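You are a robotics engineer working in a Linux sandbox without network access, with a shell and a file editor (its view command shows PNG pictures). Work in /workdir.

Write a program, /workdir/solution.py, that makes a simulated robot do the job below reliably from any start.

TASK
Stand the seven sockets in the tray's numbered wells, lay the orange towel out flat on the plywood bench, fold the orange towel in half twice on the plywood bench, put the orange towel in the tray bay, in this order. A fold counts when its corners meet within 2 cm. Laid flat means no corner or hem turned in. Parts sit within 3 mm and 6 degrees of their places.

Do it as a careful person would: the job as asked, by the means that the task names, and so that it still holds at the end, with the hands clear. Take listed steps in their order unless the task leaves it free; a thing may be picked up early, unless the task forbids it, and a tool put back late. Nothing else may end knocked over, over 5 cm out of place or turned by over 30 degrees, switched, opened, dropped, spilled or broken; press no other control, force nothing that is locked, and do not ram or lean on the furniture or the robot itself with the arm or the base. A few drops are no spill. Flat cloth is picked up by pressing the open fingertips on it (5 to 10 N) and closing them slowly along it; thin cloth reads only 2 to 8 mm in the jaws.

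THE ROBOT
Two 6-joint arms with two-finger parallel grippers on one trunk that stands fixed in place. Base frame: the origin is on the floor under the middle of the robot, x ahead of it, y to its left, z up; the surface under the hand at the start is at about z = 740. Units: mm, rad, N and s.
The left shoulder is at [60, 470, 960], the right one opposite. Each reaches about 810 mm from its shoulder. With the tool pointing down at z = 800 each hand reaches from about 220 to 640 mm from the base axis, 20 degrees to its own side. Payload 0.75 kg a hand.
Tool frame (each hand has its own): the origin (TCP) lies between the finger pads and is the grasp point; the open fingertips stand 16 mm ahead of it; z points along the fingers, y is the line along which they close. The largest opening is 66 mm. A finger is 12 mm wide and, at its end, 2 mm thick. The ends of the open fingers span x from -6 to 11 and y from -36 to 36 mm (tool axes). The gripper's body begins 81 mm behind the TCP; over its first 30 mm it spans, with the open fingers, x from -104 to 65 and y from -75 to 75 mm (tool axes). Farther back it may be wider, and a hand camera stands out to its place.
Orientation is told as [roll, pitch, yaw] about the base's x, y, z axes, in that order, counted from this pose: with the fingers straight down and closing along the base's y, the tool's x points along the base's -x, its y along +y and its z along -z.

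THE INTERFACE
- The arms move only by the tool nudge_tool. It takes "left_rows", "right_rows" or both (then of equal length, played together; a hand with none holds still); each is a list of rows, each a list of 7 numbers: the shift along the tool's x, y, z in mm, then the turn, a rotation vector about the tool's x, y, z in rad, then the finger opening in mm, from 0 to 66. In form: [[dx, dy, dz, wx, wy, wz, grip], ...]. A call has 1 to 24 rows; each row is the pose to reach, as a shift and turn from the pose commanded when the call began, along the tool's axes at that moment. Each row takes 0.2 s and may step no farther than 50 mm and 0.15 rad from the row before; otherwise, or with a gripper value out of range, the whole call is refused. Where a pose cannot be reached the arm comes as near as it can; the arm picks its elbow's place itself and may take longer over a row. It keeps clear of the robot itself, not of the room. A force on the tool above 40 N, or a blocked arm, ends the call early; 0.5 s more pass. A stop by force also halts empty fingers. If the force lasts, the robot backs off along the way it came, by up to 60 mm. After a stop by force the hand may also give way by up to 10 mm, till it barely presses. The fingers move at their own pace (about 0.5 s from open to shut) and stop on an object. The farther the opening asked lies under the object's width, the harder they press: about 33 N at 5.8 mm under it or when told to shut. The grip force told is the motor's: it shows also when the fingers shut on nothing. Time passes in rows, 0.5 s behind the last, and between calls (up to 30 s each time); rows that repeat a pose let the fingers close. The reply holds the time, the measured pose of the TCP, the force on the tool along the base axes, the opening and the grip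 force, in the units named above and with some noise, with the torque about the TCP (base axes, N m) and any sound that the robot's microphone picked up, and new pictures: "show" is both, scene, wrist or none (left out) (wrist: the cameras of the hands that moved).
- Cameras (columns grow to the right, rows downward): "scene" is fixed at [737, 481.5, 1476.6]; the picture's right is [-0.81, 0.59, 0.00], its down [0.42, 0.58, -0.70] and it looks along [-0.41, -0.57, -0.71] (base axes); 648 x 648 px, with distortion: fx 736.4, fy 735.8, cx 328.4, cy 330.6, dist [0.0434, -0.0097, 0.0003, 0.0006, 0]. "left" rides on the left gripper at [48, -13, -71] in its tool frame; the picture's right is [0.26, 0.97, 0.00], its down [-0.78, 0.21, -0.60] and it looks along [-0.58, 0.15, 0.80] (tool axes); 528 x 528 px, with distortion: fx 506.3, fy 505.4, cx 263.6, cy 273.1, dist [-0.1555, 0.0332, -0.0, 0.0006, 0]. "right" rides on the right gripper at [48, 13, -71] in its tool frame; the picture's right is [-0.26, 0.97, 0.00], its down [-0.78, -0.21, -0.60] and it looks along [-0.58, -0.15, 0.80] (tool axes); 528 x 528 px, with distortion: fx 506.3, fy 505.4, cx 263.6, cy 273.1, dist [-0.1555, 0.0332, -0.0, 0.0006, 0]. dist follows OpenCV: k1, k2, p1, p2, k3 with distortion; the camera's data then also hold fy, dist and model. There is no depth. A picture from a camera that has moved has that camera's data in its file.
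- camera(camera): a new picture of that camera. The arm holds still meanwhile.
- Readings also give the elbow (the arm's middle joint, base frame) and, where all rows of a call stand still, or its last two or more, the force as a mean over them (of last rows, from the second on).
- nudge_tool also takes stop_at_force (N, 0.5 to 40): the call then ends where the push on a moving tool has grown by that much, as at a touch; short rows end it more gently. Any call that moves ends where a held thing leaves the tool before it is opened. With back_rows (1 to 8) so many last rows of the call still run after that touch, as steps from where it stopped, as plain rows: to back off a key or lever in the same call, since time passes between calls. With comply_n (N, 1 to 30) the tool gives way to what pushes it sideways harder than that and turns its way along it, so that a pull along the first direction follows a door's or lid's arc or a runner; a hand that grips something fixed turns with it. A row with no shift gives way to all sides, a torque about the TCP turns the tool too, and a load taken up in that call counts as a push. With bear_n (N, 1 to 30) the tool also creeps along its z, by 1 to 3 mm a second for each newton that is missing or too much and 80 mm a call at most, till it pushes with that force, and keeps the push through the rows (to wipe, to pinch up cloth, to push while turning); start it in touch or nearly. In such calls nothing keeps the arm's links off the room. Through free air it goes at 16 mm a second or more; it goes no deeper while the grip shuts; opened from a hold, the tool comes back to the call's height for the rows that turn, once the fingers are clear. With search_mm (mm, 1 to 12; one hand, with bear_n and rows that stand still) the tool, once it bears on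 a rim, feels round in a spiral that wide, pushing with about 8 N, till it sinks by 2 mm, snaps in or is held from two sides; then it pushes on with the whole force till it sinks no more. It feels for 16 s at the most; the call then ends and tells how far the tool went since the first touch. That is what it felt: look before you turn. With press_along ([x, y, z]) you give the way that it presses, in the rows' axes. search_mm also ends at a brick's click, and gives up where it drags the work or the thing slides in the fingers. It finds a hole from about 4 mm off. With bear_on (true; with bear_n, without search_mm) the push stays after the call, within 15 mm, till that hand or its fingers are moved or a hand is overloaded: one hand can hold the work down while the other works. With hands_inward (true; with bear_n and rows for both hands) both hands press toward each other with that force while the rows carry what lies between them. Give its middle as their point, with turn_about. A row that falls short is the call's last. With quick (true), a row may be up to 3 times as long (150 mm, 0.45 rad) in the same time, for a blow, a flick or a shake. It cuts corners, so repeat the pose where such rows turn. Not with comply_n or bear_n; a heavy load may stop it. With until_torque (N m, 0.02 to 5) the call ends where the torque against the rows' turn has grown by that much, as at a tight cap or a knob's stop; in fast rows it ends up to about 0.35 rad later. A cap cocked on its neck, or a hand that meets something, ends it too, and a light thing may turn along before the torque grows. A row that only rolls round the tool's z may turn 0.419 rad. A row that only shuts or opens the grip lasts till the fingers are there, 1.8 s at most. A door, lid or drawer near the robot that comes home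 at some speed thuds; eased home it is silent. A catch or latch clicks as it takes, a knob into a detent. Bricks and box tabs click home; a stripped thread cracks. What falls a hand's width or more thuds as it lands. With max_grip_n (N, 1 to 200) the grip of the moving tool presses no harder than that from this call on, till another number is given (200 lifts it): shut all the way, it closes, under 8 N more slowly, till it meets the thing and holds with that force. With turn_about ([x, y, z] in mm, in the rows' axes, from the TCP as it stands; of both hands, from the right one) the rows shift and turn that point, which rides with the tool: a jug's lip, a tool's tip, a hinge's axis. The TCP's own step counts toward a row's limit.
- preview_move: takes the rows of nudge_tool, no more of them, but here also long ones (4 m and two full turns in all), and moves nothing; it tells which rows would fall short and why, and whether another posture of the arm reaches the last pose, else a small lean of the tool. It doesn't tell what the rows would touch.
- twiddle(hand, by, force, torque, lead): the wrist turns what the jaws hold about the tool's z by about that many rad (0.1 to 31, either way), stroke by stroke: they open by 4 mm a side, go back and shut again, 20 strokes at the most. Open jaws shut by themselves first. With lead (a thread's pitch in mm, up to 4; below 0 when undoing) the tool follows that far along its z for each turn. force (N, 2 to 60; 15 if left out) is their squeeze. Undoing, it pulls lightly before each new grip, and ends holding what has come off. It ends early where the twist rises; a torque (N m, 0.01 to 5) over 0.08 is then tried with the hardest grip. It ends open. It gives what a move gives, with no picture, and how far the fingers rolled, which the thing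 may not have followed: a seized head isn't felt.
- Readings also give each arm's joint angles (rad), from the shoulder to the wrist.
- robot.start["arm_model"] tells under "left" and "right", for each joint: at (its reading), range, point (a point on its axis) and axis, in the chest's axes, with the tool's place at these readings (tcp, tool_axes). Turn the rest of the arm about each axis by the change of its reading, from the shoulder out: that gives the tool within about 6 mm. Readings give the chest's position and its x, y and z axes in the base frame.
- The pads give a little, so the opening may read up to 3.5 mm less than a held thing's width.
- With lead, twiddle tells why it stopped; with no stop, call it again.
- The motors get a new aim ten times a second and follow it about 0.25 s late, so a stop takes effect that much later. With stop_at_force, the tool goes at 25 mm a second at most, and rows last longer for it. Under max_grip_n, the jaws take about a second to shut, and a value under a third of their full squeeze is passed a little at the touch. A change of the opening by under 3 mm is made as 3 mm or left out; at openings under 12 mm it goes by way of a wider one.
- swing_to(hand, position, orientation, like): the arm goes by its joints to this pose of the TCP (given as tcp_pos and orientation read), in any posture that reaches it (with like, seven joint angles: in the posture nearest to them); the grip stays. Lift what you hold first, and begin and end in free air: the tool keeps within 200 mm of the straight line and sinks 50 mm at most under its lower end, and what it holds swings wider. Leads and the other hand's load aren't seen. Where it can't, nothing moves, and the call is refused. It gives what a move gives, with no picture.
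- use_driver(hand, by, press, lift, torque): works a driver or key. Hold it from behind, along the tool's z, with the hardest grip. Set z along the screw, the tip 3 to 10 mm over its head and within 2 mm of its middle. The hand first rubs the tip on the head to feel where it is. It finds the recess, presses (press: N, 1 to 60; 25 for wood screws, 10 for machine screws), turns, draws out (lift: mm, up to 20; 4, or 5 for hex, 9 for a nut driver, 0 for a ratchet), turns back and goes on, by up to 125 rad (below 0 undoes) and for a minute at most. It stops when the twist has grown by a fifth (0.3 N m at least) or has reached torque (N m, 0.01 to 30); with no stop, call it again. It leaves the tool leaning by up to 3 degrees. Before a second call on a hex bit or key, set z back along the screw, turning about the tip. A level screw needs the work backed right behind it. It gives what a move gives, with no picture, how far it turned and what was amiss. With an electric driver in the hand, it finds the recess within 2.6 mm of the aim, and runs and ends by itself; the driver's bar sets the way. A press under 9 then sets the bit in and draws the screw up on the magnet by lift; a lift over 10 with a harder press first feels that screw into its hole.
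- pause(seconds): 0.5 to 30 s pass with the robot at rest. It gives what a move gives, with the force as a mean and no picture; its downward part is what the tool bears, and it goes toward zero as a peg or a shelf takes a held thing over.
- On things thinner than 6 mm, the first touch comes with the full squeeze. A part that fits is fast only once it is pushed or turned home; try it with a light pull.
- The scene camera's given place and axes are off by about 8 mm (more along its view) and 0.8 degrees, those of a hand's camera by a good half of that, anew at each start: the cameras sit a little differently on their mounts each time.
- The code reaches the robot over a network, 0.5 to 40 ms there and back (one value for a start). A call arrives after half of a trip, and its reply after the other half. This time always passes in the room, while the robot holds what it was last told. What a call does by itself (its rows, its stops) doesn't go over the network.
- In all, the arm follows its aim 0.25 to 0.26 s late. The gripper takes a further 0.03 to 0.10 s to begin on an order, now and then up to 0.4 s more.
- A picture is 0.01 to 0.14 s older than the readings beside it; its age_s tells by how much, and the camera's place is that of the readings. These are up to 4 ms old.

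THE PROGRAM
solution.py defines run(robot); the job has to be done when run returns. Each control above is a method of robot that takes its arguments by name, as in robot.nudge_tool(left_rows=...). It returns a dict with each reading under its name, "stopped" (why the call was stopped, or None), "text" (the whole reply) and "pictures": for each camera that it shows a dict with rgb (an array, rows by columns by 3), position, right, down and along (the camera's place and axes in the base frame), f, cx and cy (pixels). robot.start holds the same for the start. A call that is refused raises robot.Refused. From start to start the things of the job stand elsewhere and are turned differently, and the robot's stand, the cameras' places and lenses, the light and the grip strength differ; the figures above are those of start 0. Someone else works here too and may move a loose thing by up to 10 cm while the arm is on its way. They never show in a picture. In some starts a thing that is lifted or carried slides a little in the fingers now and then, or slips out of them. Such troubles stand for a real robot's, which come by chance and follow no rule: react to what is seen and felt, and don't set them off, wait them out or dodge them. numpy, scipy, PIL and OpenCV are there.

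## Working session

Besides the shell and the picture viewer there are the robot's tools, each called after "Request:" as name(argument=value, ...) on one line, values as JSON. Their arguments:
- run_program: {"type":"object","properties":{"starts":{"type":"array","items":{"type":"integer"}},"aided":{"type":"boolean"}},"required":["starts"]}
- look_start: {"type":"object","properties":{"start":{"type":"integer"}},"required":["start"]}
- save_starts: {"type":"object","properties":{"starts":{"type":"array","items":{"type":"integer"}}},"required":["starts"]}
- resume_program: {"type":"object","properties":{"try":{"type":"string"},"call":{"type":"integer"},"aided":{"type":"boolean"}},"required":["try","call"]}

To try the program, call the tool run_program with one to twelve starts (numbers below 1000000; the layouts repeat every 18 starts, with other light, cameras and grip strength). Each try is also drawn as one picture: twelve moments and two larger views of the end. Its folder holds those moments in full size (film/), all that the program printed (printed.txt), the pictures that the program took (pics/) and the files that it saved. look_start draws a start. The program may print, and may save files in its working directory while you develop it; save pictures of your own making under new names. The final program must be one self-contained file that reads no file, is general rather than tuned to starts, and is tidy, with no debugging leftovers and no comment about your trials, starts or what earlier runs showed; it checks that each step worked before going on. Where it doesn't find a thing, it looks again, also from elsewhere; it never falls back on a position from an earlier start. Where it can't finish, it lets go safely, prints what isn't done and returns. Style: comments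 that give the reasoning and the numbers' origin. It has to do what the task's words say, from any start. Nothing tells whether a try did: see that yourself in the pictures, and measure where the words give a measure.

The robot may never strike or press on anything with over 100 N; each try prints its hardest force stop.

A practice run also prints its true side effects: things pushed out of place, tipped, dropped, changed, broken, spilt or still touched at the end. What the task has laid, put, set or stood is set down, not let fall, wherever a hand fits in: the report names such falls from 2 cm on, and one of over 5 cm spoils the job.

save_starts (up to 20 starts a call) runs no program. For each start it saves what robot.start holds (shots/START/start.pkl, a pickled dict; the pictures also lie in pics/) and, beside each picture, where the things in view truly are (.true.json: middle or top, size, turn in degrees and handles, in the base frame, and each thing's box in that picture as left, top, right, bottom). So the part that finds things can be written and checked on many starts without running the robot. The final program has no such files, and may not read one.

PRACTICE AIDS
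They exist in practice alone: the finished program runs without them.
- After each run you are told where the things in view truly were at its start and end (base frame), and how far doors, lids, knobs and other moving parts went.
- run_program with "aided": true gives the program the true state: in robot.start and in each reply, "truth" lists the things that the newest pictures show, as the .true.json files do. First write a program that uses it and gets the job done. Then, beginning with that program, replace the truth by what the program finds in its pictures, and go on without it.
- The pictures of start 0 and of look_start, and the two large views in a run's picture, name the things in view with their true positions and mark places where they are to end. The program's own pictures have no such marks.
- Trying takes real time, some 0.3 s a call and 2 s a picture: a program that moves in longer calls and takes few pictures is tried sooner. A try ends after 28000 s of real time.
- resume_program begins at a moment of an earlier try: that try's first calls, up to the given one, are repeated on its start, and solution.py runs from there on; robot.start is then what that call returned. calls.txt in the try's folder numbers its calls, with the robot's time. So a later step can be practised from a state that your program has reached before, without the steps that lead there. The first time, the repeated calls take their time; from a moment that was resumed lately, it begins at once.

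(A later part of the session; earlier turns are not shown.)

```bash
cd /workdir; cat src/a_geometry.py src/b_arm.py
```

```text
import cv2
import numpy as np
from scipy import ndimage
from scipy.spatial.transform import Rotation

# ======================================================================================
# Geometry and pictures
# ======================================================================================

BENCH = 740.0                       # height of the bench top; calibration takes up any offset
TIP = 16.0                          # the fingertips stand this far ahead of the TCP
OPEN = 66.0                         # largest opening of the fingers
UP = np.array([0.0, 0.0, 1.0])
FINGERS_DOWN = np.diag([-1.0, 1.0, -1.0])   # tool axes (columns) at roll = pitch = yaw = 0


class Stuck(Exception):
    """A step cannot be finished; the text says why."""


def norm(v):
    return float(np.linalg.norm(v))


def unit(v):
    return np.asarray(v, float) / max(norm(v), 1e-9)


def turn(vector):
    """Rotation matrix of a rotation vector."""
    return cv2.Rodrigues(np.array(vector, float))[0]


def turn_vector(matrix):
    return Rotation.from_matrix(matrix).as_rotvec()


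def heading(angle):
    """Level unit vector at this angle from the base's x."""
    return np.array([np.cos(angle), np.sin(angle), 0.0])


def bearing(v):
    return float(np.arctan2(v[1], v[0]))


def wrap(angle, period=2 * np.pi):
    return (angle + period / 2) % period - period / 2


def at(xy, z):
    return np.array([xy[0], xy[1], z], float)


def tool_axes(yaw, lean=0.0, towards=None):
    """Fingers down and turned by yaw, then leant so that they point towards a bearing.

    Leaning towards the yaw itself (the default) keeps the closing line level.
    """
    towards = yaw if towards is None else towards
    return turn(lean * heading(towards - np.pi / 2)) @ turn(yaw * UP) @ FINGERS_DOWN


def lean_and_yaw(axes):
    """The inverse of tool_axes: the lean as a rotation vector, and the yaw."""
    swing = np.cross(-UP, axes[:, 2])
    lean = unit(swing) * np.arctan2(norm(swing), -axes[2, 2])
    return lean, bearing((turn(-lean) @ axes @ FINGERS_DOWN)[:, 0])


def peaks(scores, apart, least=-np.inf):
    """Indices of a map's local maxima, the highest first."""
    found = np.argwhere((scores == ndimage.maximum_filter(scores, 2 * apart + 1)) & (scores > least))
    return sorted(map(tuple, found), key=lambda index: -scores[index])


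class View:
    """A picture with its camera's place (pos), axes (rows: right, down, along) and lens."""

    def __init__(self, data):
        self.rgb = np.asarray(data["rgb"])
        self.pos = np.array(data["position"], float)
        self.axes = Rotation.from_matrix([data["right"], data["down"], data["along"]]).as_matrix()
        self.focal = np.array([data["f"], data.get("fy", data["f"])], float)
        self.centre = np.array([data["cx"], data["cy"]], float)
        self.dist = np.array(data.get("dist", np.zeros(5)), float)
        self.free = np.ones(self.rgb.shape[:2], bool)   # False where the fingers hide the room
        self.edge_maps = {}

    def placed(self, pos, axes):
        other = object.__new__(View)
        other.__dict__.update(self.__dict__, pos=pos, axes=axes)
        return other

    def moved(self, step, pivot):
        """The camera turned by step[:3] about pivot and shifted by step[3:]."""
        spin = turn(step[:3])
        return self.placed(pivot + spin @ (self.pos - pivot) + step[3:], self.axes @ spin.T)

    def project(self, points):
        """Pixels of points; those behind the camera or far off its axis land far outside."""
        local = (np.asarray(points, float) - self.pos) @ self.axes.T
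        depth = np.maximum(local[..., 2], 1e-3)
        x, y = local[..., 0] / depth, local[..., 1] / depth
        outside = x * x + y * y > 1.0
        x, y = np.where(outside, 0, x), np.where(outside, 0, y)
        k1, k2, p1, p2, k3 = self.dist
        r = x * x + y * y
        bulge = 1 + r * (k1 + r * (k2 + r * k3))
        bent = np.stack([x * bulge + 2 * p1 * x * y + p2 * (r + 2 * x * x),
                         y * bulge + 2 * p2 * x * y + p1 * (r + 2 * y * y)], -1)
        return np.where(outside[..., None], -1e4, bent * self.focal + self.centre)

    def rays(self, pixels):
        bent = (np.reshape(pixels, (-1, 1, 2)) - self.centre) / self.focal
        flat = cv2.undistortPoints(bent.astype(float), np.eye(3), self.dist)[:, 0]
        return (np.c_[flat, np.ones(len(flat))] @ self.axes).reshape(np.shape(pixels)[:-1] + (3,))

    def hit(self, pixels, z):
        """Where the pixels' rays meet the level plane at height z."""
        rays = self.rays(pixels)
        return self.pos + rays * (z - self.pos[2]) / rays[..., 2:]

    def sees(self, pixels, margin=2):
        rows, columns = self.free.shape
        u, v = np.moveaxis(np.rint(pixels).astype(int), -1, 0)
        inside = (u >= margin) & (u < columns - margin) & (v >= margin) & (v < rows - margin)
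        return inside & self.free[np.clip(v, 0, rows - 1), np.clip(u, 0, columns - 1)]

    def hide(self, points, margin=5):
        """Mark what lies behind a convex body, given by points on it, as not seen."""
        pixels = self.project(points).reshape(-1, 2)
        pixels = pixels[pixels[:, 0] > -1e3].astype(np.int32)
        if len(pixels) > 2:
            body, hull = np.zeros(self.free.shape, np.uint8), cv2.convexHull(pixels)
            cv2.polylines(cv2.fillConvexPoly(body, hull, 1), [hull], True, 1, 2 * margin)
            self.free = self.free & (body == 0)

    def resample(self, points, image=None):
        """The picture (or a map of its size) at a grid of points, and which of them it shows."""
        pixels = self.project(points).astype(np.float32)
        image = self.rgb if image is None else image
        values = cv2.remap(image, pixels[..., 0], pixels[..., 1], cv2.INTER_LINEAR,
                           borderMode=cv2.BORDER_REPLICATE)
        return values, self.sees(pixels)

    def rectified(self, grid, z):
        """The picture as a map of the level plane at height z; it has no camera."""
        flat = self.placed(None, None)
        (flat.rgb, flat.free), flat.edge_maps = self.resample(grid.points(z)), {}
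        return flat

    def grey(self):
        grey = cv2.GaussianBlur(self.rgb.astype(np.float32) @ np.float32([0.45, 0.35, 0.2]), (0, 0), 0.7)
        return grey / max(float(np.median(grey[self.free])), 20.0)

    def redness(self, blur=1.0):
        """Hue between yellow (0) and red (1): about 0.4 for plywood, 0.65 for tray and towel."""
        r, g, b = cv2.split(cv2.GaussianBlur(self.rgb.astype(np.float32), (0, 0), blur))
        return np.clip((r - g) / np.maximum(r - b, 0.15 * r + 4), 0, 1)

    def orange(self, tray):
        """0 on plywood and about 1 on the towel, by the ratio of red to green.

        Where red is overexposed that ratio fails, but the towel still has less blue than wood.
        """
        r, g, b = cv2.split(cv2.GaussianBlur(self.rgb.astype(np.float32), (0, 0), 0.8) + 6)
        red, yellow = np.log(r / g * (285 - g) / (285 - r)), np.log(g / b)     # 285 undoes the roll-off in bright places
        beside = self.placed(self.pos, self.axes)
        beside.hide(np.linspace(tray.corners()[:, None], tray.corners(), 12), 3)
        plywood = beside.free & (red > 0.25) & (red < 0.7)
        wood_red, wood_yellow = (np.median(red[plywood]), np.median(yellow[plywood])) if plywood.sum() > 2000 else (0.5, 0.33)
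        orange = np.minimum((red - wood_red) / 1.1, (r - g - 28) / 50 + np.maximum(235 - r, 0) / 40)
        orange = np.maximum(orange, np.clip((r - 240) / 20, 0, 1) * (yellow - wood_yellow - 0.08) / 0.2)
        return np.where(beside.free, orange, (orange - 0.38) / 0.62).astype(np.float32)    # the tray's wood reads 0.2 to 0.5

    def edges(self, blur):
        """Each pixel's edge as a complex number: strength (0 to 1) and its normal's angle doubled."""
        if blur not in self.edge_maps:
            r, g, b = cv2.split(cv2.GaussianBlur(np.log(self.rgb + np.float32(20)), (0, 0), blur))
            slopes = [cv2.Sobel(c, -1, 1, 0) + 1j * cv2.Sobel(c, -1, 0, 1) for c in ((r + g + b) / 3, r - b)]
            doubled = (slopes[0] ** 2 + 2 * slopes[1] ** 2) * (blur / 8) ** 2
            strength = np.sqrt(np.abs(doubled)) + 1e-6
            self.edge_maps[blur] = doubled / (strength * (strength + 0.03))
        return self.edge_maps[blur]

    def agreement(self, points, ahead, blur):
        """How well rows of model edges (from points to ahead) lie on the picture's: -1 to 1."""
        pixels, edges = self.project(points), self.edges(blur)
        normal = (self.project(ahead) - pixels) @ [1j, -1]
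        u, v = np.moveaxis(pixels.astype(np.float32), -1, 0)
        found = cv2.remap(np.dstack([edges.real, edges.imag]).astype(np.float32), u, v, cv2.INTER_LINEAR) @ [1, 1j]
        return ((found * normal.conj() ** 2).real / (np.abs(normal) ** 2 + 1e-9) * self.sees(pixels)).mean(-1)


class Grid:
    """A rectangle of the bench, sampled so that map[i, j] lies at low + step * (i, j)."""

    def __init__(self, low, high, step):
        self.low, self.step = np.array(low[:2], float), step
        self.shape = tuple(int(n) for n in np.ceil((np.array(high[:2]) - self.low) / step) + 1)

    def points(self, z):
        xy = self.place(np.stack(np.indices(self.shape), -1))
        return np.dstack([xy, np.full(self.shape, float(z))])

    def place(self, index):
        return self.low + self.step * np.asarray(index, float)

    def index(self, points):
        return (np.asarray(points)[..., :2] - self.low) / self.step

    def read(self, values, points, outside=0.0):
        index = np.moveaxis(np.atleast_2d(self.index(points)), -1, 0)
        found = ndimage.map_coordinates(np.asarray(values, np.float32), index, order=1, cval=outside)
        return found.reshape(np.shape(points)[:-1])


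class Outline:
    """Sample points of a model's edges, each with the edge's direction and a way across it."""

    def __init__(self):
        self.points, self.along, self.across = np.zeros((3, 0, 3))

    def add(self, points, along, across):
        self.points = np.vstack([self.points, points])
        self.along = np.vstack([self.along, np.broadcast_to(along, np.shape(points))])
        self.across = np.vstack([self.across, np.broadcast_to(across, np.shape(points))])

    def line(self, a, b, across, count, trim=0.08):
        part = np.linspace(trim, 1 - trim, count)[:, None]
        self.add((1 - part) * a + part * b, unit(np.subtract(b, a)), across)

    def circle(self, centre, radius, count, axes=np.eye(3)):
        angle = np.arange(count) * 2 * np.pi / count
        out = np.c_[np.cos(angle), np.sin(angle), 0 * angle] @ axes.T
        self.add(centre + radius * out, np.cross(axes[:, 2], out), out)

    def seek(self, view, image, reach, rising=True):
        """Look across each point, up to reach pixels either way, for the image's edge.

        With rising, only edges count at which the image grows in the direction across.
        Returns the edges' pixels, their normals and their strength (0 where there is none).
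        """
        pixels = view.project(self.points)
        tangent = view.project(self.points + 0.3 * self.along) - pixels
        normal = tangent[:, ::-1] * [1, -1] / (np.linalg.norm(tangent, axis=1)[:, None] + 1e-9)
        side = ((view.project(self.points + 0.3 * self.across) - pixels) * normal).sum(1)
        normal *= np.sign(side)[:, None]
        offsets = np.arange(-reach - 1.5, reach + 1.6, 0.5)
        probes = pixels[:, None] + offsets[:, None] * normal[:, None]
        slide = normal[:, None, ::-1] * [1, -1]     # averaging along the edge quietens the grain
        profile = sum(ndimage.map_coordinates(image, np.moveaxis(probes + k * slide, -1, 0)[::-1], order=1)
                      for k in (-1, 0, 1)) / 3
        slope = profile[:, 4:] - profile[:, :-4]
        slope = slope if rising else np.abs(slope)
        rows, peak = np.arange(len(slope)), slope[:, 1:-1].argmax(1) + 1
        before, top, after = slope[rows, peak - 1], slope[rows, peak], slope[rows, peak + 1]
        fine = np.clip(0.5 * (before - after) / (before - 2 * top + after - 1e-9), -1, 1)
        offset = offsets[peak + 2] + 0.5 * fine
        found = view.sees(probes[:, 0]) & view.sees(probes[:, -1]) & (top >= before) & (top >= after)
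        return pixels + offset[:, None] * normal, normal, np.where(found, np.maximum(top, 0), 0)


def robust_fit(misses, start, spread, width):
    """Improve parameters so that misses(parameters), in pixels, vanish.

    Misses well beyond width count as outliers; spread is how far from zero each parameter is
    expected. Returns the parameters, the misses left and the data's information matrix.
    """
    first = misses(start)
    slopes = np.array([(misses(start + 1e-2 * step) - first) / 1e-2 for step in np.diag(spread)]).T
    left = first
    for stage in (2.0, 1.5, 1.2, 1.0, 1.0):
        weight = 1 / (1 + (left / (width * stage)) ** 2) ** 2
        information = slopes.T @ (slopes * weight[:, None])
        step = -np.linalg.solve(information + np.eye(len(start)), slopes.T @ (first * weight) + start / spread)
        left = first + slopes @ step
    return start + step * spread, left, information / np.outer(spread, spread)


# ======================================================================================
# The arms
# ======================================================================================

# Tool axes (columns) in the frame of the last link, whose x runs along the fingers.
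LINK_TO_TOOL = np.array([[0.0, 0, 1], [0, 1, 0], [-1, 0, 0]])
X_AXIS, Y_AXIS = np.eye(3)[:2]
ROW_MM, ROW_RAD, ROWS = 46.0, 0.135, 24     # a little under nudge_tool's limits

# What lies between the readings and the truth, with the spread to be expected of each.
# Shoulder and elbow are nearly true; the degrees that the tool is off come from the wrist.
JOINTS, TOOL_SHIFT, BASE_SHIFT, CAMERA_TURN = slice(0, 6), slice(6, 9), slice(9, 12), slice(12, 15)
ERROR_SPREAD = np.r_[[0.01] * 3, [0.04] * 3, [5.0] * 3, 3.0, 3.0, 6.0, [0.007] * 3]


def finger_points(opening):
    """Points on the two fingers, which taper to their tips (tool axes; measured in pictures)."""
    return np.array([[(x * (5.4 + 0.19 * s), side * (opening / 2 + y * (2.5 + 0.45 * s)), TIP - s)
                      for s in range(0, 71, 5) for x in (-1, 0, 1) for y in (0, 0.5, 1)] for side in (-1, 1)])


class Arm:
    """One arm's kinematics, calibration and last command.

    Poses are (position, axes) of the TCP. A read pose is one as the motors tell it; all
    other poses are true ones, in the frame that the calibration shares between the cameras.
    """

    def __init__(self, name, start):
        self.name = name
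        self.side = 1 if name == "left" else -1
        model = start["arm_model"][name]
        shoulder, elbow, wrist = (np.array(model["point"][j]) for j in (1, 3, 5))
        self.shoulder = np.array(start["chest position"]) + shoulder @ np.array(start["chest axes"])
        self.upper, self.fore, self.hand = norm(elbow - shoulder), norm(wrist - elbow), norm(model["tcp"] - wrist)
        self.errors = np.zeros(len(ERROR_SPREAD))
        self.note(start)
        self.command = self.read
        self.grip = OPEN
        # The camera's given mount, and its place as the fingertips in its pictures tell it.
        view = View(start["pictures"][name])
        self.mount_pos = self.read[1].T @ (view.pos - self.read[0])
        self.mount_axes = view.axes @ self.read[1]
        self.camera_pos = self.mount_pos.copy()

    def note(self, reply):
        def field(key):
            return reply[f"{self.name}_{key}"]
        axes = Rotation.from_euler("xyz", field("orientation")).as_matrix() @ FINGERS_DOWN
        self.read = (np.array(field("tcp_pos"), float), axes)
        self.gap = float(field("finger_gap"))
        self.force = np.array(field("ft_force"), float)

    def angles(self, pos, axes):
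        """Swing, rise of upper arm and forearm, and the wrist's roll, bend and spin."""
        wrist = pos - self.hand * axes[:, 2] - self.shoulder
        span = min(norm(wrist), self.upper + self.fore - 0.01)
        rise = np.arctan2(wrist[2], norm(wrist[:2]))

        def corner(near, far):
            return np.arccos(np.clip((near ** 2 + span ** 2 - far ** 2) / (2 * near * span), -1, 1))
        swing, fore = bearing(wrist), rise - corner(self.fore, self.upper)
        m = (turn(swing * UP) @ turn(-fore * Y_AXIS)).T @ axes @ LINK_TO_TOOL.T
        return np.array([swing, rise + corner(self.upper, self.fore), fore, np.arctan2(m[1, 0], -m[2, 0]),
                         np.arccos(np.clip(m[0, 0], -1, 1)), np.arctan2(m[0, 1], m[0, 2])])

    def forward(self, angles):
        swing, upper, fore, roll, bend, spin = angles
        out = self.upper * np.cos(upper) + self.fore * np.cos(fore)
        wrist = out * heading(swing) + (self.upper * np.sin(upper) + self.fore * np.sin(fore)) * UP
        axes = (turn(swing * UP) @ turn(-fore * Y_AXIS) @ turn(roll * X_AXIS) @ turn(bend * Y_AXIS)
                @ turn(spin * X_AXIS) @ LINK_TO_TOOL)
        return self.shoulder + wrist + self.hand * axes[:, 2], axes

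    def true_pose(self, read, errors=None):
        errors = self.errors if errors is None else errors
        pos, axes = self.forward(self.angles(*read) + errors[JOINTS])
        return pos + axes @ errors[TOOL_SHIFT] + errors[BASE_SHIFT], axes

    def read_pose(self, pos, axes):
        pos = pos - axes @ self.errors[TOOL_SHIFT] - self.errors[BASE_SHIFT]
        return self.forward(self.angles(pos, axes) - self.errors[JOINTS])

    @property
    def pose(self):
        """Where the tool is."""
        return self.true_pose(self.read)

    @property
    def goal(self):
        """Where the tool is told to be; the soft joints stop some millimetres off it."""
        return self.true_pose(self.command)

    @property
    def tip(self):
        pos, axes = self.pose
        return pos + TIP * axes[:, 2]

    def calibrated(self, view, errors=None):
        """A picture of this hand's camera, with the camera at its true place."""
        errors = self.errors if errors is None else errors
        axes = view.axes.T @ self.mount_axes
        pos, axes = self.true_pose((view.pos - axes @ self.mount_pos, axes), errors)
        return view.placed(pos + axes @ self.camera_pos, self.mount_axes @ turn(errors[CAMERA_TURN]) @ axes.T)

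    def hide_fingers(self, view, opening):
        on_hand = view.placed(self.camera_pos, self.mount_axes)
        for finger in finger_points(opening):
            on_hand.hide(finger, 6)
        view.free = on_hand.free
        return view

    def outward(self, point):
        """Bearing of a point as seen from the shoulder."""
        return bearing(at(point, 0) - self.shoulder)

    def reaches(self, pos, axes, slack=20.0):
        """True if the pose leaves the elbow some slack and the wrist clear of its limits.

        The upper arm stays 0.154 rad over the level at least. The wrist bends by 2.2 rad and
        spins by 3.05 rad at most; nearly straight, its two rolls would swing wildly.
        """
        span = norm(pos - axes @ (self.errors[TOOL_SHIFT] + self.hand * UP) - self.errors[BASE_SHIFT] - self.shoulder)
        if not 200 < span < self.upper + self.fore - slack:
            return False
        _, upper, _, roll, bend, spin = self.angles(pos, axes)
        return upper > 0.16 + 0.0015 * slack and abs(roll) < 1.3 and 0.25 < bend < 2.05 and abs(spin) < 2.85

    def holding_pose(self, tip, yaw, towards=None, least=0.0, most=1.4, slack=20.0):
        """The most upright pose that brings the fingertips to a point, or None."""
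        for lean in np.arange(least, most + 1e-6, 0.02):
            axes = tool_axes(yaw, lean, towards)
            if self.reaches(tip - TIP * axes[:, 2], axes, slack):
                return tip - TIP * axes[:, 2], axes
        return None

    def glide(self, start, end, step=ROW_MM, count=None):
        """Poses along a straight line; the spin keeps within the wrist's range on the way."""
        (lean_a, yaw_a), (lean_b, yaw_b) = lean_and_yaw(start[1]), lean_and_yaw(end[1])
        out_a, out_b = self.outward(start[0]), self.outward(end[0])
        yaw_a, yaw_b = out_a + wrap(yaw_a - out_a), out_b + wrap(yaw_b - out_b)
        sweep = np.hypot(norm(lean_b - lean_a), 1.15 * (yaw_b - yaw_a))
        count = count or max(1, int(np.ceil(max(norm(end[0] - start[0]) / step, sweep / (0.9 * ROW_RAD)))))
        return [(start[0] + k * (end[0] - start[0]),
                 turn(lean_a + k * (lean_b - lean_a)) @ turn((yaw_a + k * (yaw_b - yaw_a)) * UP) @ FINGERS_DOWN)
                for k in np.arange(1, count + 1) / count]


class Hands:
    """Moves the two arms to true poses and takes calibrated pictures."""

    def __init__(self, robot):
        self.robot = robot
        self.left, self.right = Arm("left", robot.start), Arm("right", robot.start)
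        self.arms = (self.left, self.right)
        self.scene_place = None     # the scene camera's true place and axes, once known

    def other(self, arm):
        return self.right if arm is self.left else self.left

    def note(self, reply):
        for arm in self.arms:
            arm.note(reply)
        return reply

    def play(self, paths, grips=None, **options):
        """Run the arms through lists of poses, together. Returns why it stopped, or None.

        grips gives an arm's new opening, as one number or as one for each pose.
        """
        count = max(len(path) for path in paths.values())
        plans = {}
        for arm, path in paths.items():
            grip = np.broadcast_to((grips or {}).get(arm, arm.grip), len(path))
            plan = [(arm.read_pose(*pose), float(np.clip(g, 0, OPEN))) for pose, g in zip(path, grip)]
            plans[arm] = plan + plan[-1:] * (count - len(plan))
        plans = self.within_limits(plans, 3 if options.get("quick") else 1)
        for first in range(0, len(next(iter(plans.values()))), ROWS):
            rows = {}
            for arm, plan in plans.items():
                pos, axes = arm.command
                rows[arm.name + "_rows"] = [
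                    [*map(float, axes.T @ (p - pos)), *map(float, turn_vector(axes.T @ a)), grip]
                    for (p, a), grip in plan[first:first + ROWS]]
                arm.command, arm.grip = plan[first:first + ROWS][-1]
            reply = self.note(self.robot.nudge_tool(**rows, **options))
            dbg_move(self, plans, reply, options)  #DBG
            stopped = reply["stopped"] or ("out of reach" in reply["text"] and "out of reach")
            if stopped or "bear_n" in options:
                for arm in plans:       # the robot has shifted the command to where the tool is
                    arm.command = arm.read
            if stopped:
                return stopped
        return None

    @staticmethod
    def within_limits(plans, pace):
        """Cut rows that are too long into equal parts, alike for both arms."""
        last = {arm: arm.command for arm in plans}
        out = {arm: [] for arm in plans}
        for rows in zip(*plans.values()):
            steps = {arm: (pose[0] - last[arm][0], turn_vector(pose[1] @ last[arm][1].T))
                     for arm, (pose, _) in zip(plans, rows)}
            parts = 1 + int(max(max(norm(shift) / 49.5, norm(spin) / 0.148) for shift, spin in steps.values()) / pace)
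            for arm, (pose, grip) in zip(plans, rows):
                shift, spin = steps[arm]
                out[arm] += [((last[arm][0] + k * shift, turn(k * spin) @ last[arm][1]), grip)
                             for k in np.arange(1, parts + 1) / parts]
                last[arm] = pose
        return out

    def move(self, arm, *poses, grip=None, step=ROW_MM, **options):
        """Move one arm in straight lines through the poses, and let it come to rest."""
        path = [arm.goal]
        for pose in poses:
            path += arm.glide(path[-1], pose, step)
        return self.play({arm: path[1:] + path[-1:]}, None if grip is None else {arm: grip}, **options)

    def creep(self, arm, pose, way, stops, **options):
        """Come to a pose along a direction, halting at these distances before it.

        Friction leaves the joints behind their command by much the same amount as long as they
        keep their direction, so each step adds the lag that the last one left.
        """
        for distance in stops:
            (pos, axes), (goal_pos, goal_axes) = arm.pose, arm.goal
            self.move(arm, (pose[0] - distance * way + goal_pos - pos, goal_axes @ axes.T @ pose[1]), step=20, **options)
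        return arm.pose[0] - pose[0]

    def shift(self, arm, offset, **options):
        pos, axes = arm.goal
        return self.move(arm, (pos + offset, axes), **options)

    def set_grip(self, arm, grip, rows=1, **options):
        return self.play({arm: [arm.goal] * rows}, {arm: grip}, **options)

    def wait(self, seconds):
        self.note(self.robot.pause(seconds=seconds))

    def picture(self, camera):
        return View(self.robot.camera(camera=camera)["pictures"][camera])

    def look(self, arm):
        return arm.hide_fingers(arm.calibrated(self.picture(arm.name)), arm.gap)

    def look_scene(self):
        view = self.picture("scene")
        return view.placed(*self.scene_place) if self.scene_place else view
```

```bash
cd /workdir; sed -n 225,312p src/f_towel.py; cat src/d_cell.py; cat dev/harness.py dev/tw.py dev/t13.py dev/t14.py dev/mk.sh
```

```text
    @staticmethod
    def carrying_pose(arm, tip, yaw):
        """The most upright pose for the fingertips at a point, or as near to it as they come."""
        out = arm.outward(tip)
        towards = out + np.pi * (norm((tip - arm.shoulder)[:2]) < 300)
        for short in range(0, 400, 5):
            pose = arm.holding_pose(tip - short * heading(out), yaw, towards, most=1.7, slack=10)
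            if pose:
                return pose
        raise Stuck(f"the {arm.name} hand does not reach {tip.round()}")

    def release(self, *arms, opening=30.0, follow=np.zeros(3)):
        """Open the fingers and raise the hands, which move by follow for each millimetre that a finger opens."""
        grips = np.linspace(8, opening, 4)
        self.play({arm: [(arm.goal[0] + (grip - 4) / 2 * follow, arm.goal[1]) for grip in grips] for arm in arms},
                  {arm: grips for arm in arms})
        self.play({arm: arm.glide(arm.goal, (arm.goal[0] + 70 * UP, arm.goal[1]), 20) for arm in arms})

    def give_up_hold(self):
        """After a miss or a slip: lower what still hangs in a hand onto the free bench, and let go."""
        for arm in self.arms:
            if arm.grip == 0 and arm.gap > 1.0 and arm.tip[2] > BENCH + 40:
                self.park(self.other(arm)) if self.other(arm).gap <= 1.0 else None
                yaw = lean_and_yaw(arm.goal[1])[1]
                self.sweep({arm: [(at(self.spot(230, 200), arm.tip[2]), yaw), (self.spot(80, 90, 40), yaw)]})
        for arm in self.arms:
            if arm.grip < OPEN:
                self.release(arm)

    def trail_pose(self, tip):
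        """The right hand's pinch for trail (or None), the line's two ends and the turn on the way."""
        start, end = self.spot(385, 425), self.spot(55, 15)
        turned = wrap(bearing(start - end) - bearing(tip.inward))
        return self.pinch_pose(self.right, tip.hold, tip.inward, end, turned), start, end, turned

    def trail(self, tip):
        """Hang the towel from a tip and lay it out in a line that ends where the left hand reaches.

        What hangs lowest, and so trails last, is always a corner.
        """
        arm, (pose, start, end, turned) = self.right, self.trail_pose(tip)
        if not self.pinch(arm, pose):
            return self.give_up_hold()
        yaw = lean_and_yaw(pose[1])[1]
        route = [(at(tip.hold, BENCH + 160), yaw), ((tip.hold + start) / 2 + 400 * UP, yaw + turned / 2), (start + 540 * UP, yaw + turned / 2)]
        route += [(start + k * (end - start) + z * UP, yaw + turned * (1 + k) / 2) for k, z in ((0, 490), (0.25, 400), (0.7, 170), (1, 10))]
        if self.sweep({arm: route}):
            return self.give_up_hold()
        self.let_go_at = [(arm.tip, tip.score)]
        self.release(arm)

    def abreast(self, yaws, *stages, **options):
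        """Lead both hands through stages of (x, height, distance between them), side by side."""
        return self.sweep({arm: [(self.spot(x, SIDE + span * (arm is self.right), z), yaws[arm]) for x, z, span in stages]
                           for arm in self.arms}, **options)

    def lift_by_two(self, poses):
        """Pinch with both hands and raise them a little. True if both hold the towel."""
        return (all(self.pinch(arm, poses[arm]) for arm in self.arms)
                and not self.sweep({arm: [(at(arm.tip, BENCH + 90), lean_and_yaw(arm.goal[1])[1])] for arm in self.arms})
                and min(arm.gap for arm in self.arms) > 1.0)

    def shake_out(self, tips, poses, yaws):
        """Lift the towel by two tips, draw it taut between them and lay it down towards the robot."""
        left, right = self.arms
        if not self.lift_by_two(poses) or self.abreast(yaws, (200, 350, norm(left.tip - right.tip) - 15)):
            return self.give_up_hold()
        span = DIAGONAL - 2 * INSET if norm(tips[0].point - tips[1].point) > LONG + 20 else SPAN
        self.shakes = self.shakes + 1 if span == SPAN else 0
        dbg_snap(self, "hang")  #DBG
        # Touching down as far ahead as the left hand reaches leaves a way to drag the free hem straight.
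        far = next(x for x in range(390, 150, -5)
                   if left.holding_pose(self.spot(x, SIDE, 260), yaws[left], left.outward(self.spot(x, SIDE)), most=1.7, slack=10))
        stages = (far, 320), (far, 270), (far - 25, 215), (NEAR + 40, 45), (NEAR, 10)
        if self.abreast(yaws, *[(x, z, span) for x, z in stages]):
            return self.give_up_hold()
        dbg_snap(self, "laid")  #DBG
        self.let_go_at = [(arm.tip, 1.0 if span > SPAN else tip.score) for arm, tip in zip(self.arms, tips)]
        self.release(left, right)

    # ---- spreading ----

    def pair_poses(self, a, b):
        """Each hand's pinch of two tips and its yaw for laying them down; None if out of reach."""
        line, poses, yaws = bearing(b.point - a.point), {}, {}
        for arm, tip, inward in ((self.left, a, line), (self.right, b, line + np.pi)):
            # With the line between the hands along the bench's edge, the cloth leaves each hand half forward.
# The robot's own stand reaches over the bench's near edge up to here (seen in pictures).
STAND_FRONT, STAND_TOP = 185.0, 835.0


class Cell(Hands):
    """The calibrated robot at its bench."""

    def __init__(self, robot):
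        super().__init__(robot)
        self.tray = None

    def park(self, *arms):
        """Swing hands up and out to their own side, clear of the work and the cameras."""
        paths = {}
        for arm in arms:
            pos, axes = arm.goal
            rest = (at(arm.shoulder + [270, -70 * arm.side, 0], BENCH + 290), tool_axes(-0.3 * arm.side, 0.25))
            if norm(pos - rest[0]) > 30:
                high = (at(pos, max(pos[2], BENCH + 150)), axes)
                paths[arm] = (arm.glide(arm.goal, high) if pos[2] < BENCH + 145 else []) + arm.glide(high, rest)
        if paths:
            self.play(paths, {arm: OPEN for arm in paths})

    def viewpoint(self, arm, target, distance, axes):
        """The pose with these axes from which the camera sees the target clear of the fingers."""
        sight = unit(axes @ arm.mount_axes.T @ [0, -0.12, 1])
        pos = target - distance * sight - axes @ arm.camera_pos
        # 110 mm over the bench clears all that stands on it, a heap of cloth included.
        clear = pos[2] > BENCH + 110 + TIP and pos[0] > 210
        return (pos, axes) if clear and arm.reaches(pos, axes) else None

    def overhead(self, arm, target, distance, sight=-UP):
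        """The reachable pose that sees the target most nearly along a line of sight, or None."""
        out, best = arm.outward(target), (np.inf, None)
        now = wrap(lean_and_yaw(arm.goal[1])[1] - out)
        for spin in np.arange(-2.7, 2.71, 0.3):
            leans = [(0, 0)] + [(a, b) for a in (0.2, 0.4, 0.55, 0.7) for b in np.arange(12) * np.pi / 6]
            for lean, towards in leans:
                axes = tool_axes(out + spin, lean, out + towards)
                steep = unit(axes @ arm.mount_axes.T @ [0, -0.12, 1]) @ sight
                cost = np.arccos(min(steep, 1.0)) + 0.06 * abs(spin - now)
                if cost < best[0]:
                    pose = self.viewpoint(arm, target, distance, axes)
                    best = (cost, pose) if pose else best
        return best[1]

    def travel(self, arm, pose, **options):
        """Go to a pose by a way that passes over all that stands on the bench."""
        (pos, axes), high = arm.goal, BENCH + 115
        corners = [(at(pos, high), axes)] * bool(pos[2] < high) + [(at(pose[0], high), pose[1])] * bool(pose[0][2] < high)
        return self.move(arm, *corners, pose, pose, **options)

    def look_down(self, target, distance, sight=-UP):
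        """Bring the nearer hand's camera over a point. Returns that arm, or None."""
        for arm in sorted(self.arms, key=lambda arm: norm(arm.shoulder - target)):
            pose = self.overhead(arm, target, distance, sight)
            if pose:
                self.park(self.other(arm))
                self.travel(arm, pose, grip=OPEN)
                return arm
        return None

    def clearance(self, pose, opening, sockets, cloth=()):
        """How far the hand in this pose keeps from bench, tray, robot's stand, sockets and cloth."""
        body = [(x, y, z) for x in (-104, -20, 65) for y in (-75, -38, 0, 38, 75) for z in (-81, -111)] + [(75, 0, -55)]
        points = pose[0] + np.vstack([*finger_points(opening), body]) @ pose[1].T
        local = self.tray.local(points)
        # Heights are held better than places, so they count threefold.
        wall = (local[:, 0] > 110) | ((np.abs(local[:, 1]) > TRAY_HALF[1] - TRAY_WALL - 4) & (local[:, 0] > TRAY_ROW_END - 4))
        top = np.where(wall, TRAY_WALL_TOP, np.where(local[:, 0] < TRAY_ROW_END + 4, TRAY_ROW_TOP - 3, TRAY_FLOOR))
        gaps = [np.maximum(self.tray.distance(points), 3 * (local[:, 2] - top)), 3 * local[:, 2],
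                np.maximum(points[:, 0] - STAND_FRONT, points[:, 2] - STAND_TOP)]
        gaps += [socket.distance(points) for socket in sockets]
        gaps += [(np.abs((socket.body() - pose[0]) @ pose[1] - [-20, 0, -140]) - [85, 75, 59]).max(1) for socket in sockets]
        if len(cloth):      # cloth gives way, so it only has to stay out from between the fingers and under the body
            cloth = (np.array(cloth) - pose[0]) @ pose[1]
            gaps.append(4 + 0.4 * np.maximum(np.maximum(np.abs(cloth[:, 0]) - 8, np.abs(cloth[:, 1]) - opening / 2), 0))
            gaps.append(4 + 0.4 * np.maximum((np.abs(cloth - [-20, 0, -110]) - [100, 85, 45]).max(1), 0))
        return min(gap.min() for gap in gaps)

    def find_tray(self):
        """The tray (None if it does not show) and the scene picture that it was sought in."""
        view = self.picture("scene")
        score, tray, _ = match_row(view, np.array([420.0, 100, 0]), 350, np.radians(np.arange(-30, 31, 2.0)))[0]
        dbg("tray", score, tray.pos, tray.yaw)  #DBG
        return tray if score > 0.15 else None, view

    def tour(self, arm, tray, opening):
        """Pictures of the tray from postures in which each wrist joint shows its offset."""
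        views = []
        for spin, lean, towards in ((0, 0, 0), (0.7, 0.45, -2.0), (1.4, 0.3, 0), (2.4, 0.55, 0), (0.3, 0.3, 0.5),
                                    (-0.7, 0.45, 2.0), (-1.4, 0.35, -0.5), (-2.3, 0.55, 0.2), (0, 0.3, np.pi)):
            poses = (self.viewpoint(arm, target, distance, tool_axes(out + spin * arm.side, lean, out + towards * arm.side))
                     for along in (0, 50, 100) for distance in (270, 330, 400)
                     for target in [tray.place(-70, along * arm.side, 20)] for out in [arm.outward(target)])
            pose = next((pose for pose in poses if pose), None)
            if pose:
                self.travel(arm, pose, grip=opening)
                views.append(self.picture(arm.name))
        self.park(arm)
        return views

    def measure_arms(self):
        """Look at the tray from several postures of each arm and solve for the arms' errors.

        True if the pictures agree; they do not, for one, if the tray was moved in between.
        """
        tray, scene = self.find_tray()
        pictures = []
        for arm in self.arms if tray else ():
            arm.errors = 0 * arm.errors
            for opening in (OPEN, 40.0):    # wide open, a finger may lie outside the picture
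                views = self.tour(arm, tray, opening)
                if len(views) > 1 and fit_fingertips(arm, views, opening):
                    pictures += [(arm, arm.hide_fingers(view, opening)) for view in views]
                    break
        fits = [snap_to_tray(arm.calibrated(view), tray) for arm, view in pictures]
        for _ in range(3):
            sightings = [(arm, view, *fit[:2]) for (arm, view), fit in zip(pictures, fits) if fit[2] > 80]
            if {sighting[0] for sighting in sightings} != set(self.arms):
                return False
            tray, misses = solve_calibration(self.arms, tray, sightings)
            fits = [fit_to_tray(arm.calibrated(view), tray, (6, 4, 3, 2), [0.01] * 3 + [3.0] * 3) for arm, view in pictures]
        self.tray = tray
        dbg("calibrated", self.tray.pos, self.tray.yaw, misses, [s[0].name[0] for s in sightings], len(pictures))  #DBG
        for arm in self.arms: dbg(arm.name, np.degrees(arm.errors[:6]), arm.errors[6:12], np.degrees(arm.errors[12:]))  #DBG
        _, seen, _ = match_row(scene, self.tray.well(17), 60, self.tray.yaw + np.radians(np.arange(-3, 3.1, 0.5)))[0]  #DBG
        scene = scene.moved(np.r_[0, 0, self.tray.yaw - seen.yaw, self.tray.well(17) - seen.well(17)], seen.well(17))  #DBG
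        scene, _, agree = fit_to_tray(scene, self.tray, (5, 3, 2), [0.01] * 3 + [8.0] * 3)  #DBG
        self.scene_place = (scene.pos, scene.axes)  #DBG
        return (misses < 6).sum() > 0.8 * len(pictures)

    def calibrate(self):
        for attempt in range(3):
            self.park(*self.arms)
            for arm in self.arms if attempt else ():    # in case it was the arms that hid the tray
                self.shift(arm, [-40 * attempt, 50 * attempt * arm.side, 0])
            if self.measure_arms():
                return
        raise Stuck("the cameras do not show the tray well enough to go by")
# ---- development only ----
import pickle, time, os, traceback, sys
np.set_printoptions(precision=1, suppress=True, linewidth=220)
LOG = open('log.txt', 'w'); PICS = []; DEV = {'calls': 0, 'tag': '', 'truth': {}, 't': 0, 'n': {}}
def dbg(*a):
    print(f"[{DEV['calls']} {DEV['t']:.0f}s]", *[f'{x:.2f}' if isinstance(x, float) else x for x in a], file=LOG, flush=True)
def dbg_move(hands, plans, reply, options):
    for arm in plans:
        p, R = arm.pose; g, G = arm.goal
        dbg('   mv', arm.name[0], 'tip', arm.tip, 'goal-p', g - p, 'rot', np.degrees(turn_vector(G @ R.T)), 'F', arm.force, 'gap', arm.gap,
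            reply['stopped'] or '', [l for l in reply['text'].split('\n') if not l.startswith(('left_', 'right_', 'chest', 't:')) and 'joints allow' not in l] or '')
def dbg_img(name, img):
    DEV['k'] = DEV.get('k', 0) + 1
    cv2.imwrite(f"dbg_{DEV['calls']:03d}_{name}.jpg", img[..., ::-1] if img.ndim == 3 else img)
class Spy:
    def __init__(s, robot): s.r = robot; s.start = robot.start; s.Refused = robot.Refused; s.note(robot.start)
    def note(s, res):
        DEV['t'] = res.get('t', DEV['t'])
        for t in res.get('truth', None) or []: DEV['truth'][t['name']] = t
    def __getattr__(s, name):
        def call(**kw):
            res = getattr(s.r, name)(**kw); DEV['calls'] += 1; s.note(res); return res
        return call
def spy_pictures():
    def wrap_(fn, kind):
        def inner(self, *a):
            v = fn(self, *a); DEV['tag'] = sys._getframe(1).f_code.co_name
            cam = a[0].name if a else 'scene'
            PICS.append(dict(call=DEV['calls'], cam=cam, tag=DEV['tag'], png=cv2.imencode('.png', v.rgb, [cv2.IMWRITE_PNG_COMPRESSION, 1])[1], pos=v.pos, axes=v.axes, focal=v.focal, centre=v.centre, dist=v.dist,
                             free=np.packbits(v.free), truth=dict(DEV['truth']), poses={m.name: (*m.pose, m.gap) for m in self.arms}, tray=self.tray and (*self.tray.pos[:2], self.tray.yaw)))
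            return v
        return inner
    Hands.look = wrap_(Hands.look, 'hand'); Hands.look_scene = wrap_(Hands.look_scene, 'scene')
spy_pictures()
def freeze(o):
    if isinstance(o, (Arm, Tray)): return {'__cls__': type(o).__name__, **o.__dict__}
    return o
def thaw(o):
    if isinstance(o, dict) and '__cls__' in o:
        x = object.__new__(globals()[o['__cls__']]); x.__dict__.update({k: v for k, v in o.items() if k != '__cls__'}); return x
    return o
def checkpoint(cell, name):
    st = {k: freeze(v) for k, v in cell.__dict__.items() if k not in ('robot', 'arms') and isinstance(freeze(v), (dict, tuple, list, set, float, int, np.ndarray, type(None))) and k not in ('loose',)}
    try: pickle.dump((DEV['calls'], st, DEV['truth']), open(f'ck_{name}.pkl', 'wb'))
    except Exception as e: dbg('checkpoint failed', e)
    dbg('CHECKPOINT', name, DEV['calls'])
def restore(robot, cls, base=None, call=0):
    import glob
    best, dist = None, 10
    for f in sorted(glob.glob('/workdir/runs/*/ck_*.pkl'), key=os.path.getmtime):
        n, st, tr = pickle.load(open(f, 'rb'))
        if 'left_tcp_pos' not in robot.start: continue
        d = max(np.abs(st[h]['read'][0] - robot.start[h + '_tcp_pos']).max() for h in ('left', 'right'))
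        if d <= dist + 0.01: best, dist = (f, n, st, tr), d
    dbg('match', dist, robot.start.get('t'), robot.start.get('left_tcp_pos'), robot.start.get('right_tcp_pos'))
    if base: best = (base, call, *pickle.load(open(glob.glob(f'/workdir/runs/{base}*/ck_*.pkl')[0], 'rb'))[1:])
    f, n, st, tr = best
    cell = object.__new__(cls); cell.__dict__.update({k: thaw(v) for k, v in st.items()}); cell.robot = robot; cell.arms = (cell.left, cell.right)
    if base:
        for arm in cell.arms: arm.note(robot.start); arm.command = arm.read; arm.grip = 0.0 if arm.gap < 20 else arm.gap
    cell.let_go_at = []
    DEV['calls'] = n; DEV['truth'] = {**tr, **DEV['truth']}; dbg('restored', f)
    return cell
def true_of(cell, name):
    t = DEV['truth'][name]; return t
def shift_of(cell): return at(cell.tray.pos - DEV['truth']['call-out tray']['centre'], 0)
WORDS = dict(zip(SIZES, 'eleven thirteen fifteen seventeen nineteen twenty-two twenty-four'.split()))
def run(robot):
    t0 = time.time()
    try: experiment(Spy(robot))
    except Exception: print(traceback.format_exc()[-1200:]); dbg(traceback.format_exc())
    finally:
        pickle.dump(PICS, open('views.pkl', 'wb')); dbg('real time', time.time() - t0)
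def mine(cell, p):
    """truth frame -> my frame"""
    T = DEV['truth']['call-out tray']['centre']; return cell.tray.place(p[0] - T[0], p[1] - T[1], p[2] - BENCH)
def sock(size): return DEV['truth'][WORDS[size] + ' millimetre socket']
def towel(c):
    t = DEV['truth']['orange towel']; return np.array([mine(c, p) for p in t['own_corners']]), t
def snap(c, note='', *arms):
    c.look_scene()
    for a in arms: c.look(a)
    P, t = towel(c); dbg('TOWEL', note, P.round().tolist(), 'open', t.get('lies_open'), 'top', t.get('top_z'), 'sides', np.linalg.norm(P - np.roll(P, -1, 0), axis=1), [a.gap for a in c.arms]); return P
def over(c, arm, target, h=420):
    pose = c.overhead(arm, target, h)
    if pose: c.travel(arm, pose, grip=OPEN); return c.look(arm)
def yaw_of(arm): return lean_and_yaw(arm.goal[1])[1]
SCANS = []
def dbg_snap(c, note):
    if DEV['truth']: snap(c, note)
def dbg_scan(c, grid, mask, shape):
    P = None
    if 'orange towel' in DEV['truth']:
        P, t = towel(c); dbg('SCAN area', round(shape.area / LONG / SHORT, 3), 'open', t.get('lies_open'), 'top', t.get('top_z'), P.round().tolist(), np.linalg.norm(P - np.roll(P, -1, 0), axis=1))
    else: dbg('SCAN area', round(shape.area / LONG / SHORT, 3))
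    for tip in shape.tips()[:6]:
        d = np.linalg.norm((P - tip.point)[:, :2], axis=1) if P is not None else np.zeros(1)
        dbg('      tip', tip.point[:2], float(tip.score), np.array(tip.features) * [57.3, 1, 1, 1], f'c{d.argmin()} {d.min():.0f}')
    SCANS.append(dict(call=DEV['calls'], low=grid.low, mask=np.packbits(mask), shape=mask.shape, truth=P)); pickle.dump(SCANS, open('scans.pkl', 'wb'))
def spots(c, P): q = c.tray.local(P); return np.c_[q[:, 0] + 250, -TRAY_HALF[1] - q[:, 1], q[:, 2]].round().astype(int).tolist()
def tell(c, note):
    c.look_scene(); P, t = towel(c); dbg('TOWEL', note, spots(c, P), 'open', t.get('lies_open'), 'top', t.get('top_z'), 'tips', spots(c, np.array([a.tip for a in c.arms])), [a.gap for a in c.arms]); return P
def pull(c, arm, point, inward, target, inset=INSET, lift=18, look=False):
    hold = at(point, BENCH) + inset * inward; pose = c.pinch_pose(arm, hold, inward)[1]
    if pose is None: dbg('no pose'); return
    ok = c.pinch(arm, pose); y = yaw_of(arm)
    if look: c.look(arm)
    goal = at(target, BENCH) + inset * inward
    s = c.sweep({arm: [(hold + lift * UP, y), (goal + lift * UP, y), (goal + 6 * UP, y)]}, speed=100)
    if look: c.look(arm)
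    c.release(arm); dbg('pulled', ok, s)
class Job(SocketWork, TowelWork): pass
def report_sockets(c):
    c.look_scene()
    T = DEV['truth']['call-out tray']; tr = Tray(*T['centre'][:2], np.radians(T['yaw'] + 90))
    out = []
    for z in SIZES:
        t = sock(z); e = np.array(t['centre']) - (tr.well(z) + (HEIGHT[z] / 2 - WELL_DEPTH) * UP)
        out.append(f"{z}:{norm(e):.1f}/{t.get('tilt')}")
    dbg('SOCKETS', ' '.join(out), T['centre'], T['yaw'])
def next_params():
    import json
    q = json.load(open('/workdir/dev/queue.json')); P = q.pop(0) if len(q) > 1 else q[0]
    try: json.dump(q, open('/workdir/dev/queue.json', 'w'))
    except Exception as e: dbg('queue not writable', e)
    dbg('PARAMS', P); return P
def true_corners(c):
    P, _ = towel(c); m = P.mean(0)
    P = P[np.argsort([(bearing(p - m) - np.pi / 2) % (2 * np.pi) for p in P])]
    return [Tip(at(p, BENCH), unit(at(unit(P[k - 1] - p) + unit(P[(k + 1) % 4] - p), 0)), 1.0) for k, p in enumerate(P)]
P = {}; CAP = 1500
def closeups(c, shape, before, stage):
    if before == 0:
        if stage == 1: tell(c, 'flat')
    elif shape.area < 0.6 * LONG * SHORT and before in (1, 2, 3):
        T, _ = towel(c); tips = shape.corners(); tell(c, f'RESULT{before}')
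        near = [min(tips, key=lambda t: norm(t.point - p)) for p in T]
        for tip in {id(t): t for t in near}.values() if len({id(t) for t in near}) <= 2 else ():
            for sight in ([-UP] if before == 1 else [-UP, unit(tip.inward - 1.2 * UP)]):
                arm = c.look_down(tip.point + 25 * tip.inward + 15 * UP, 240, sight)
                if arm: c.look(arm)
        if stage == before + 1: checkpoint(c, f's{stage}_{DEV["calls"]}')
    if DEV['t'] > CAP and stage in (0, 1): raise Stuck('time')
def experiment(robot):
    c = Job(robot); c.calibrate(); k = int(abs(robot.start['left_tcp_pos'][0]) * 10)
    try: c.stand_sockets()
    except Stuck as e: dbg('STUCK', e)
    c.park(*c.arms); checkpoint(c, 'sockets'); c.look_scene(); report_sockets(c)
    try:
        while True:
            k += 1; P['hold'] = (48, 66)[k % 2]; dbg('PARAMS', P)
            shape = c.handle_towel(); dbg('DONE')
            if DEV['t'] > CAP - 250: break
            c.upset(shape)
    except Stuck as e: dbg('STUCK', e)
    c.give_up_hold(); c.review_wells(); c.park(*c.arms); tell(c, 'END'); report_sockets(c)
P = {'hold': 60, 'in': 25, 'taut': 14, 'dx': 26, 'dz': 13, 'dy': 3}
def closeups(c, shape, before, stage): pass
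def experiment(robot):
    c = restore(robot, Job); c.loose = []; c.mirages = []; c.shakes = 0; c.random = np.random.default_rng(0)
    shape = c.scan(c.spot(170, 230)); tell(c, 'flat')
    if not c.hem_poses(shape):
        c.slide(shape); shape = c.scan(c.spot(170, 230)); tell(c, 'slid')
    c.fold_across_b(shape)
    shape = c.scan(c.spot(120, 240)); tell(c, 'RESULT1')
    c.fold_along(shape)
    shape = c.scan(c.spot(120, 140)); tell(c, 'RESULT2')
    c.stow(shape)
    shape = c.scan(c.tray.pos); tell(c, 'RESULT3')
#!/bin/bash
cd /workdir; cat src/[a-y]_*.py dev/harness.py dev/tw.py dev/$1.py > solution.py; python3 dev/names.py solution.py; date
```

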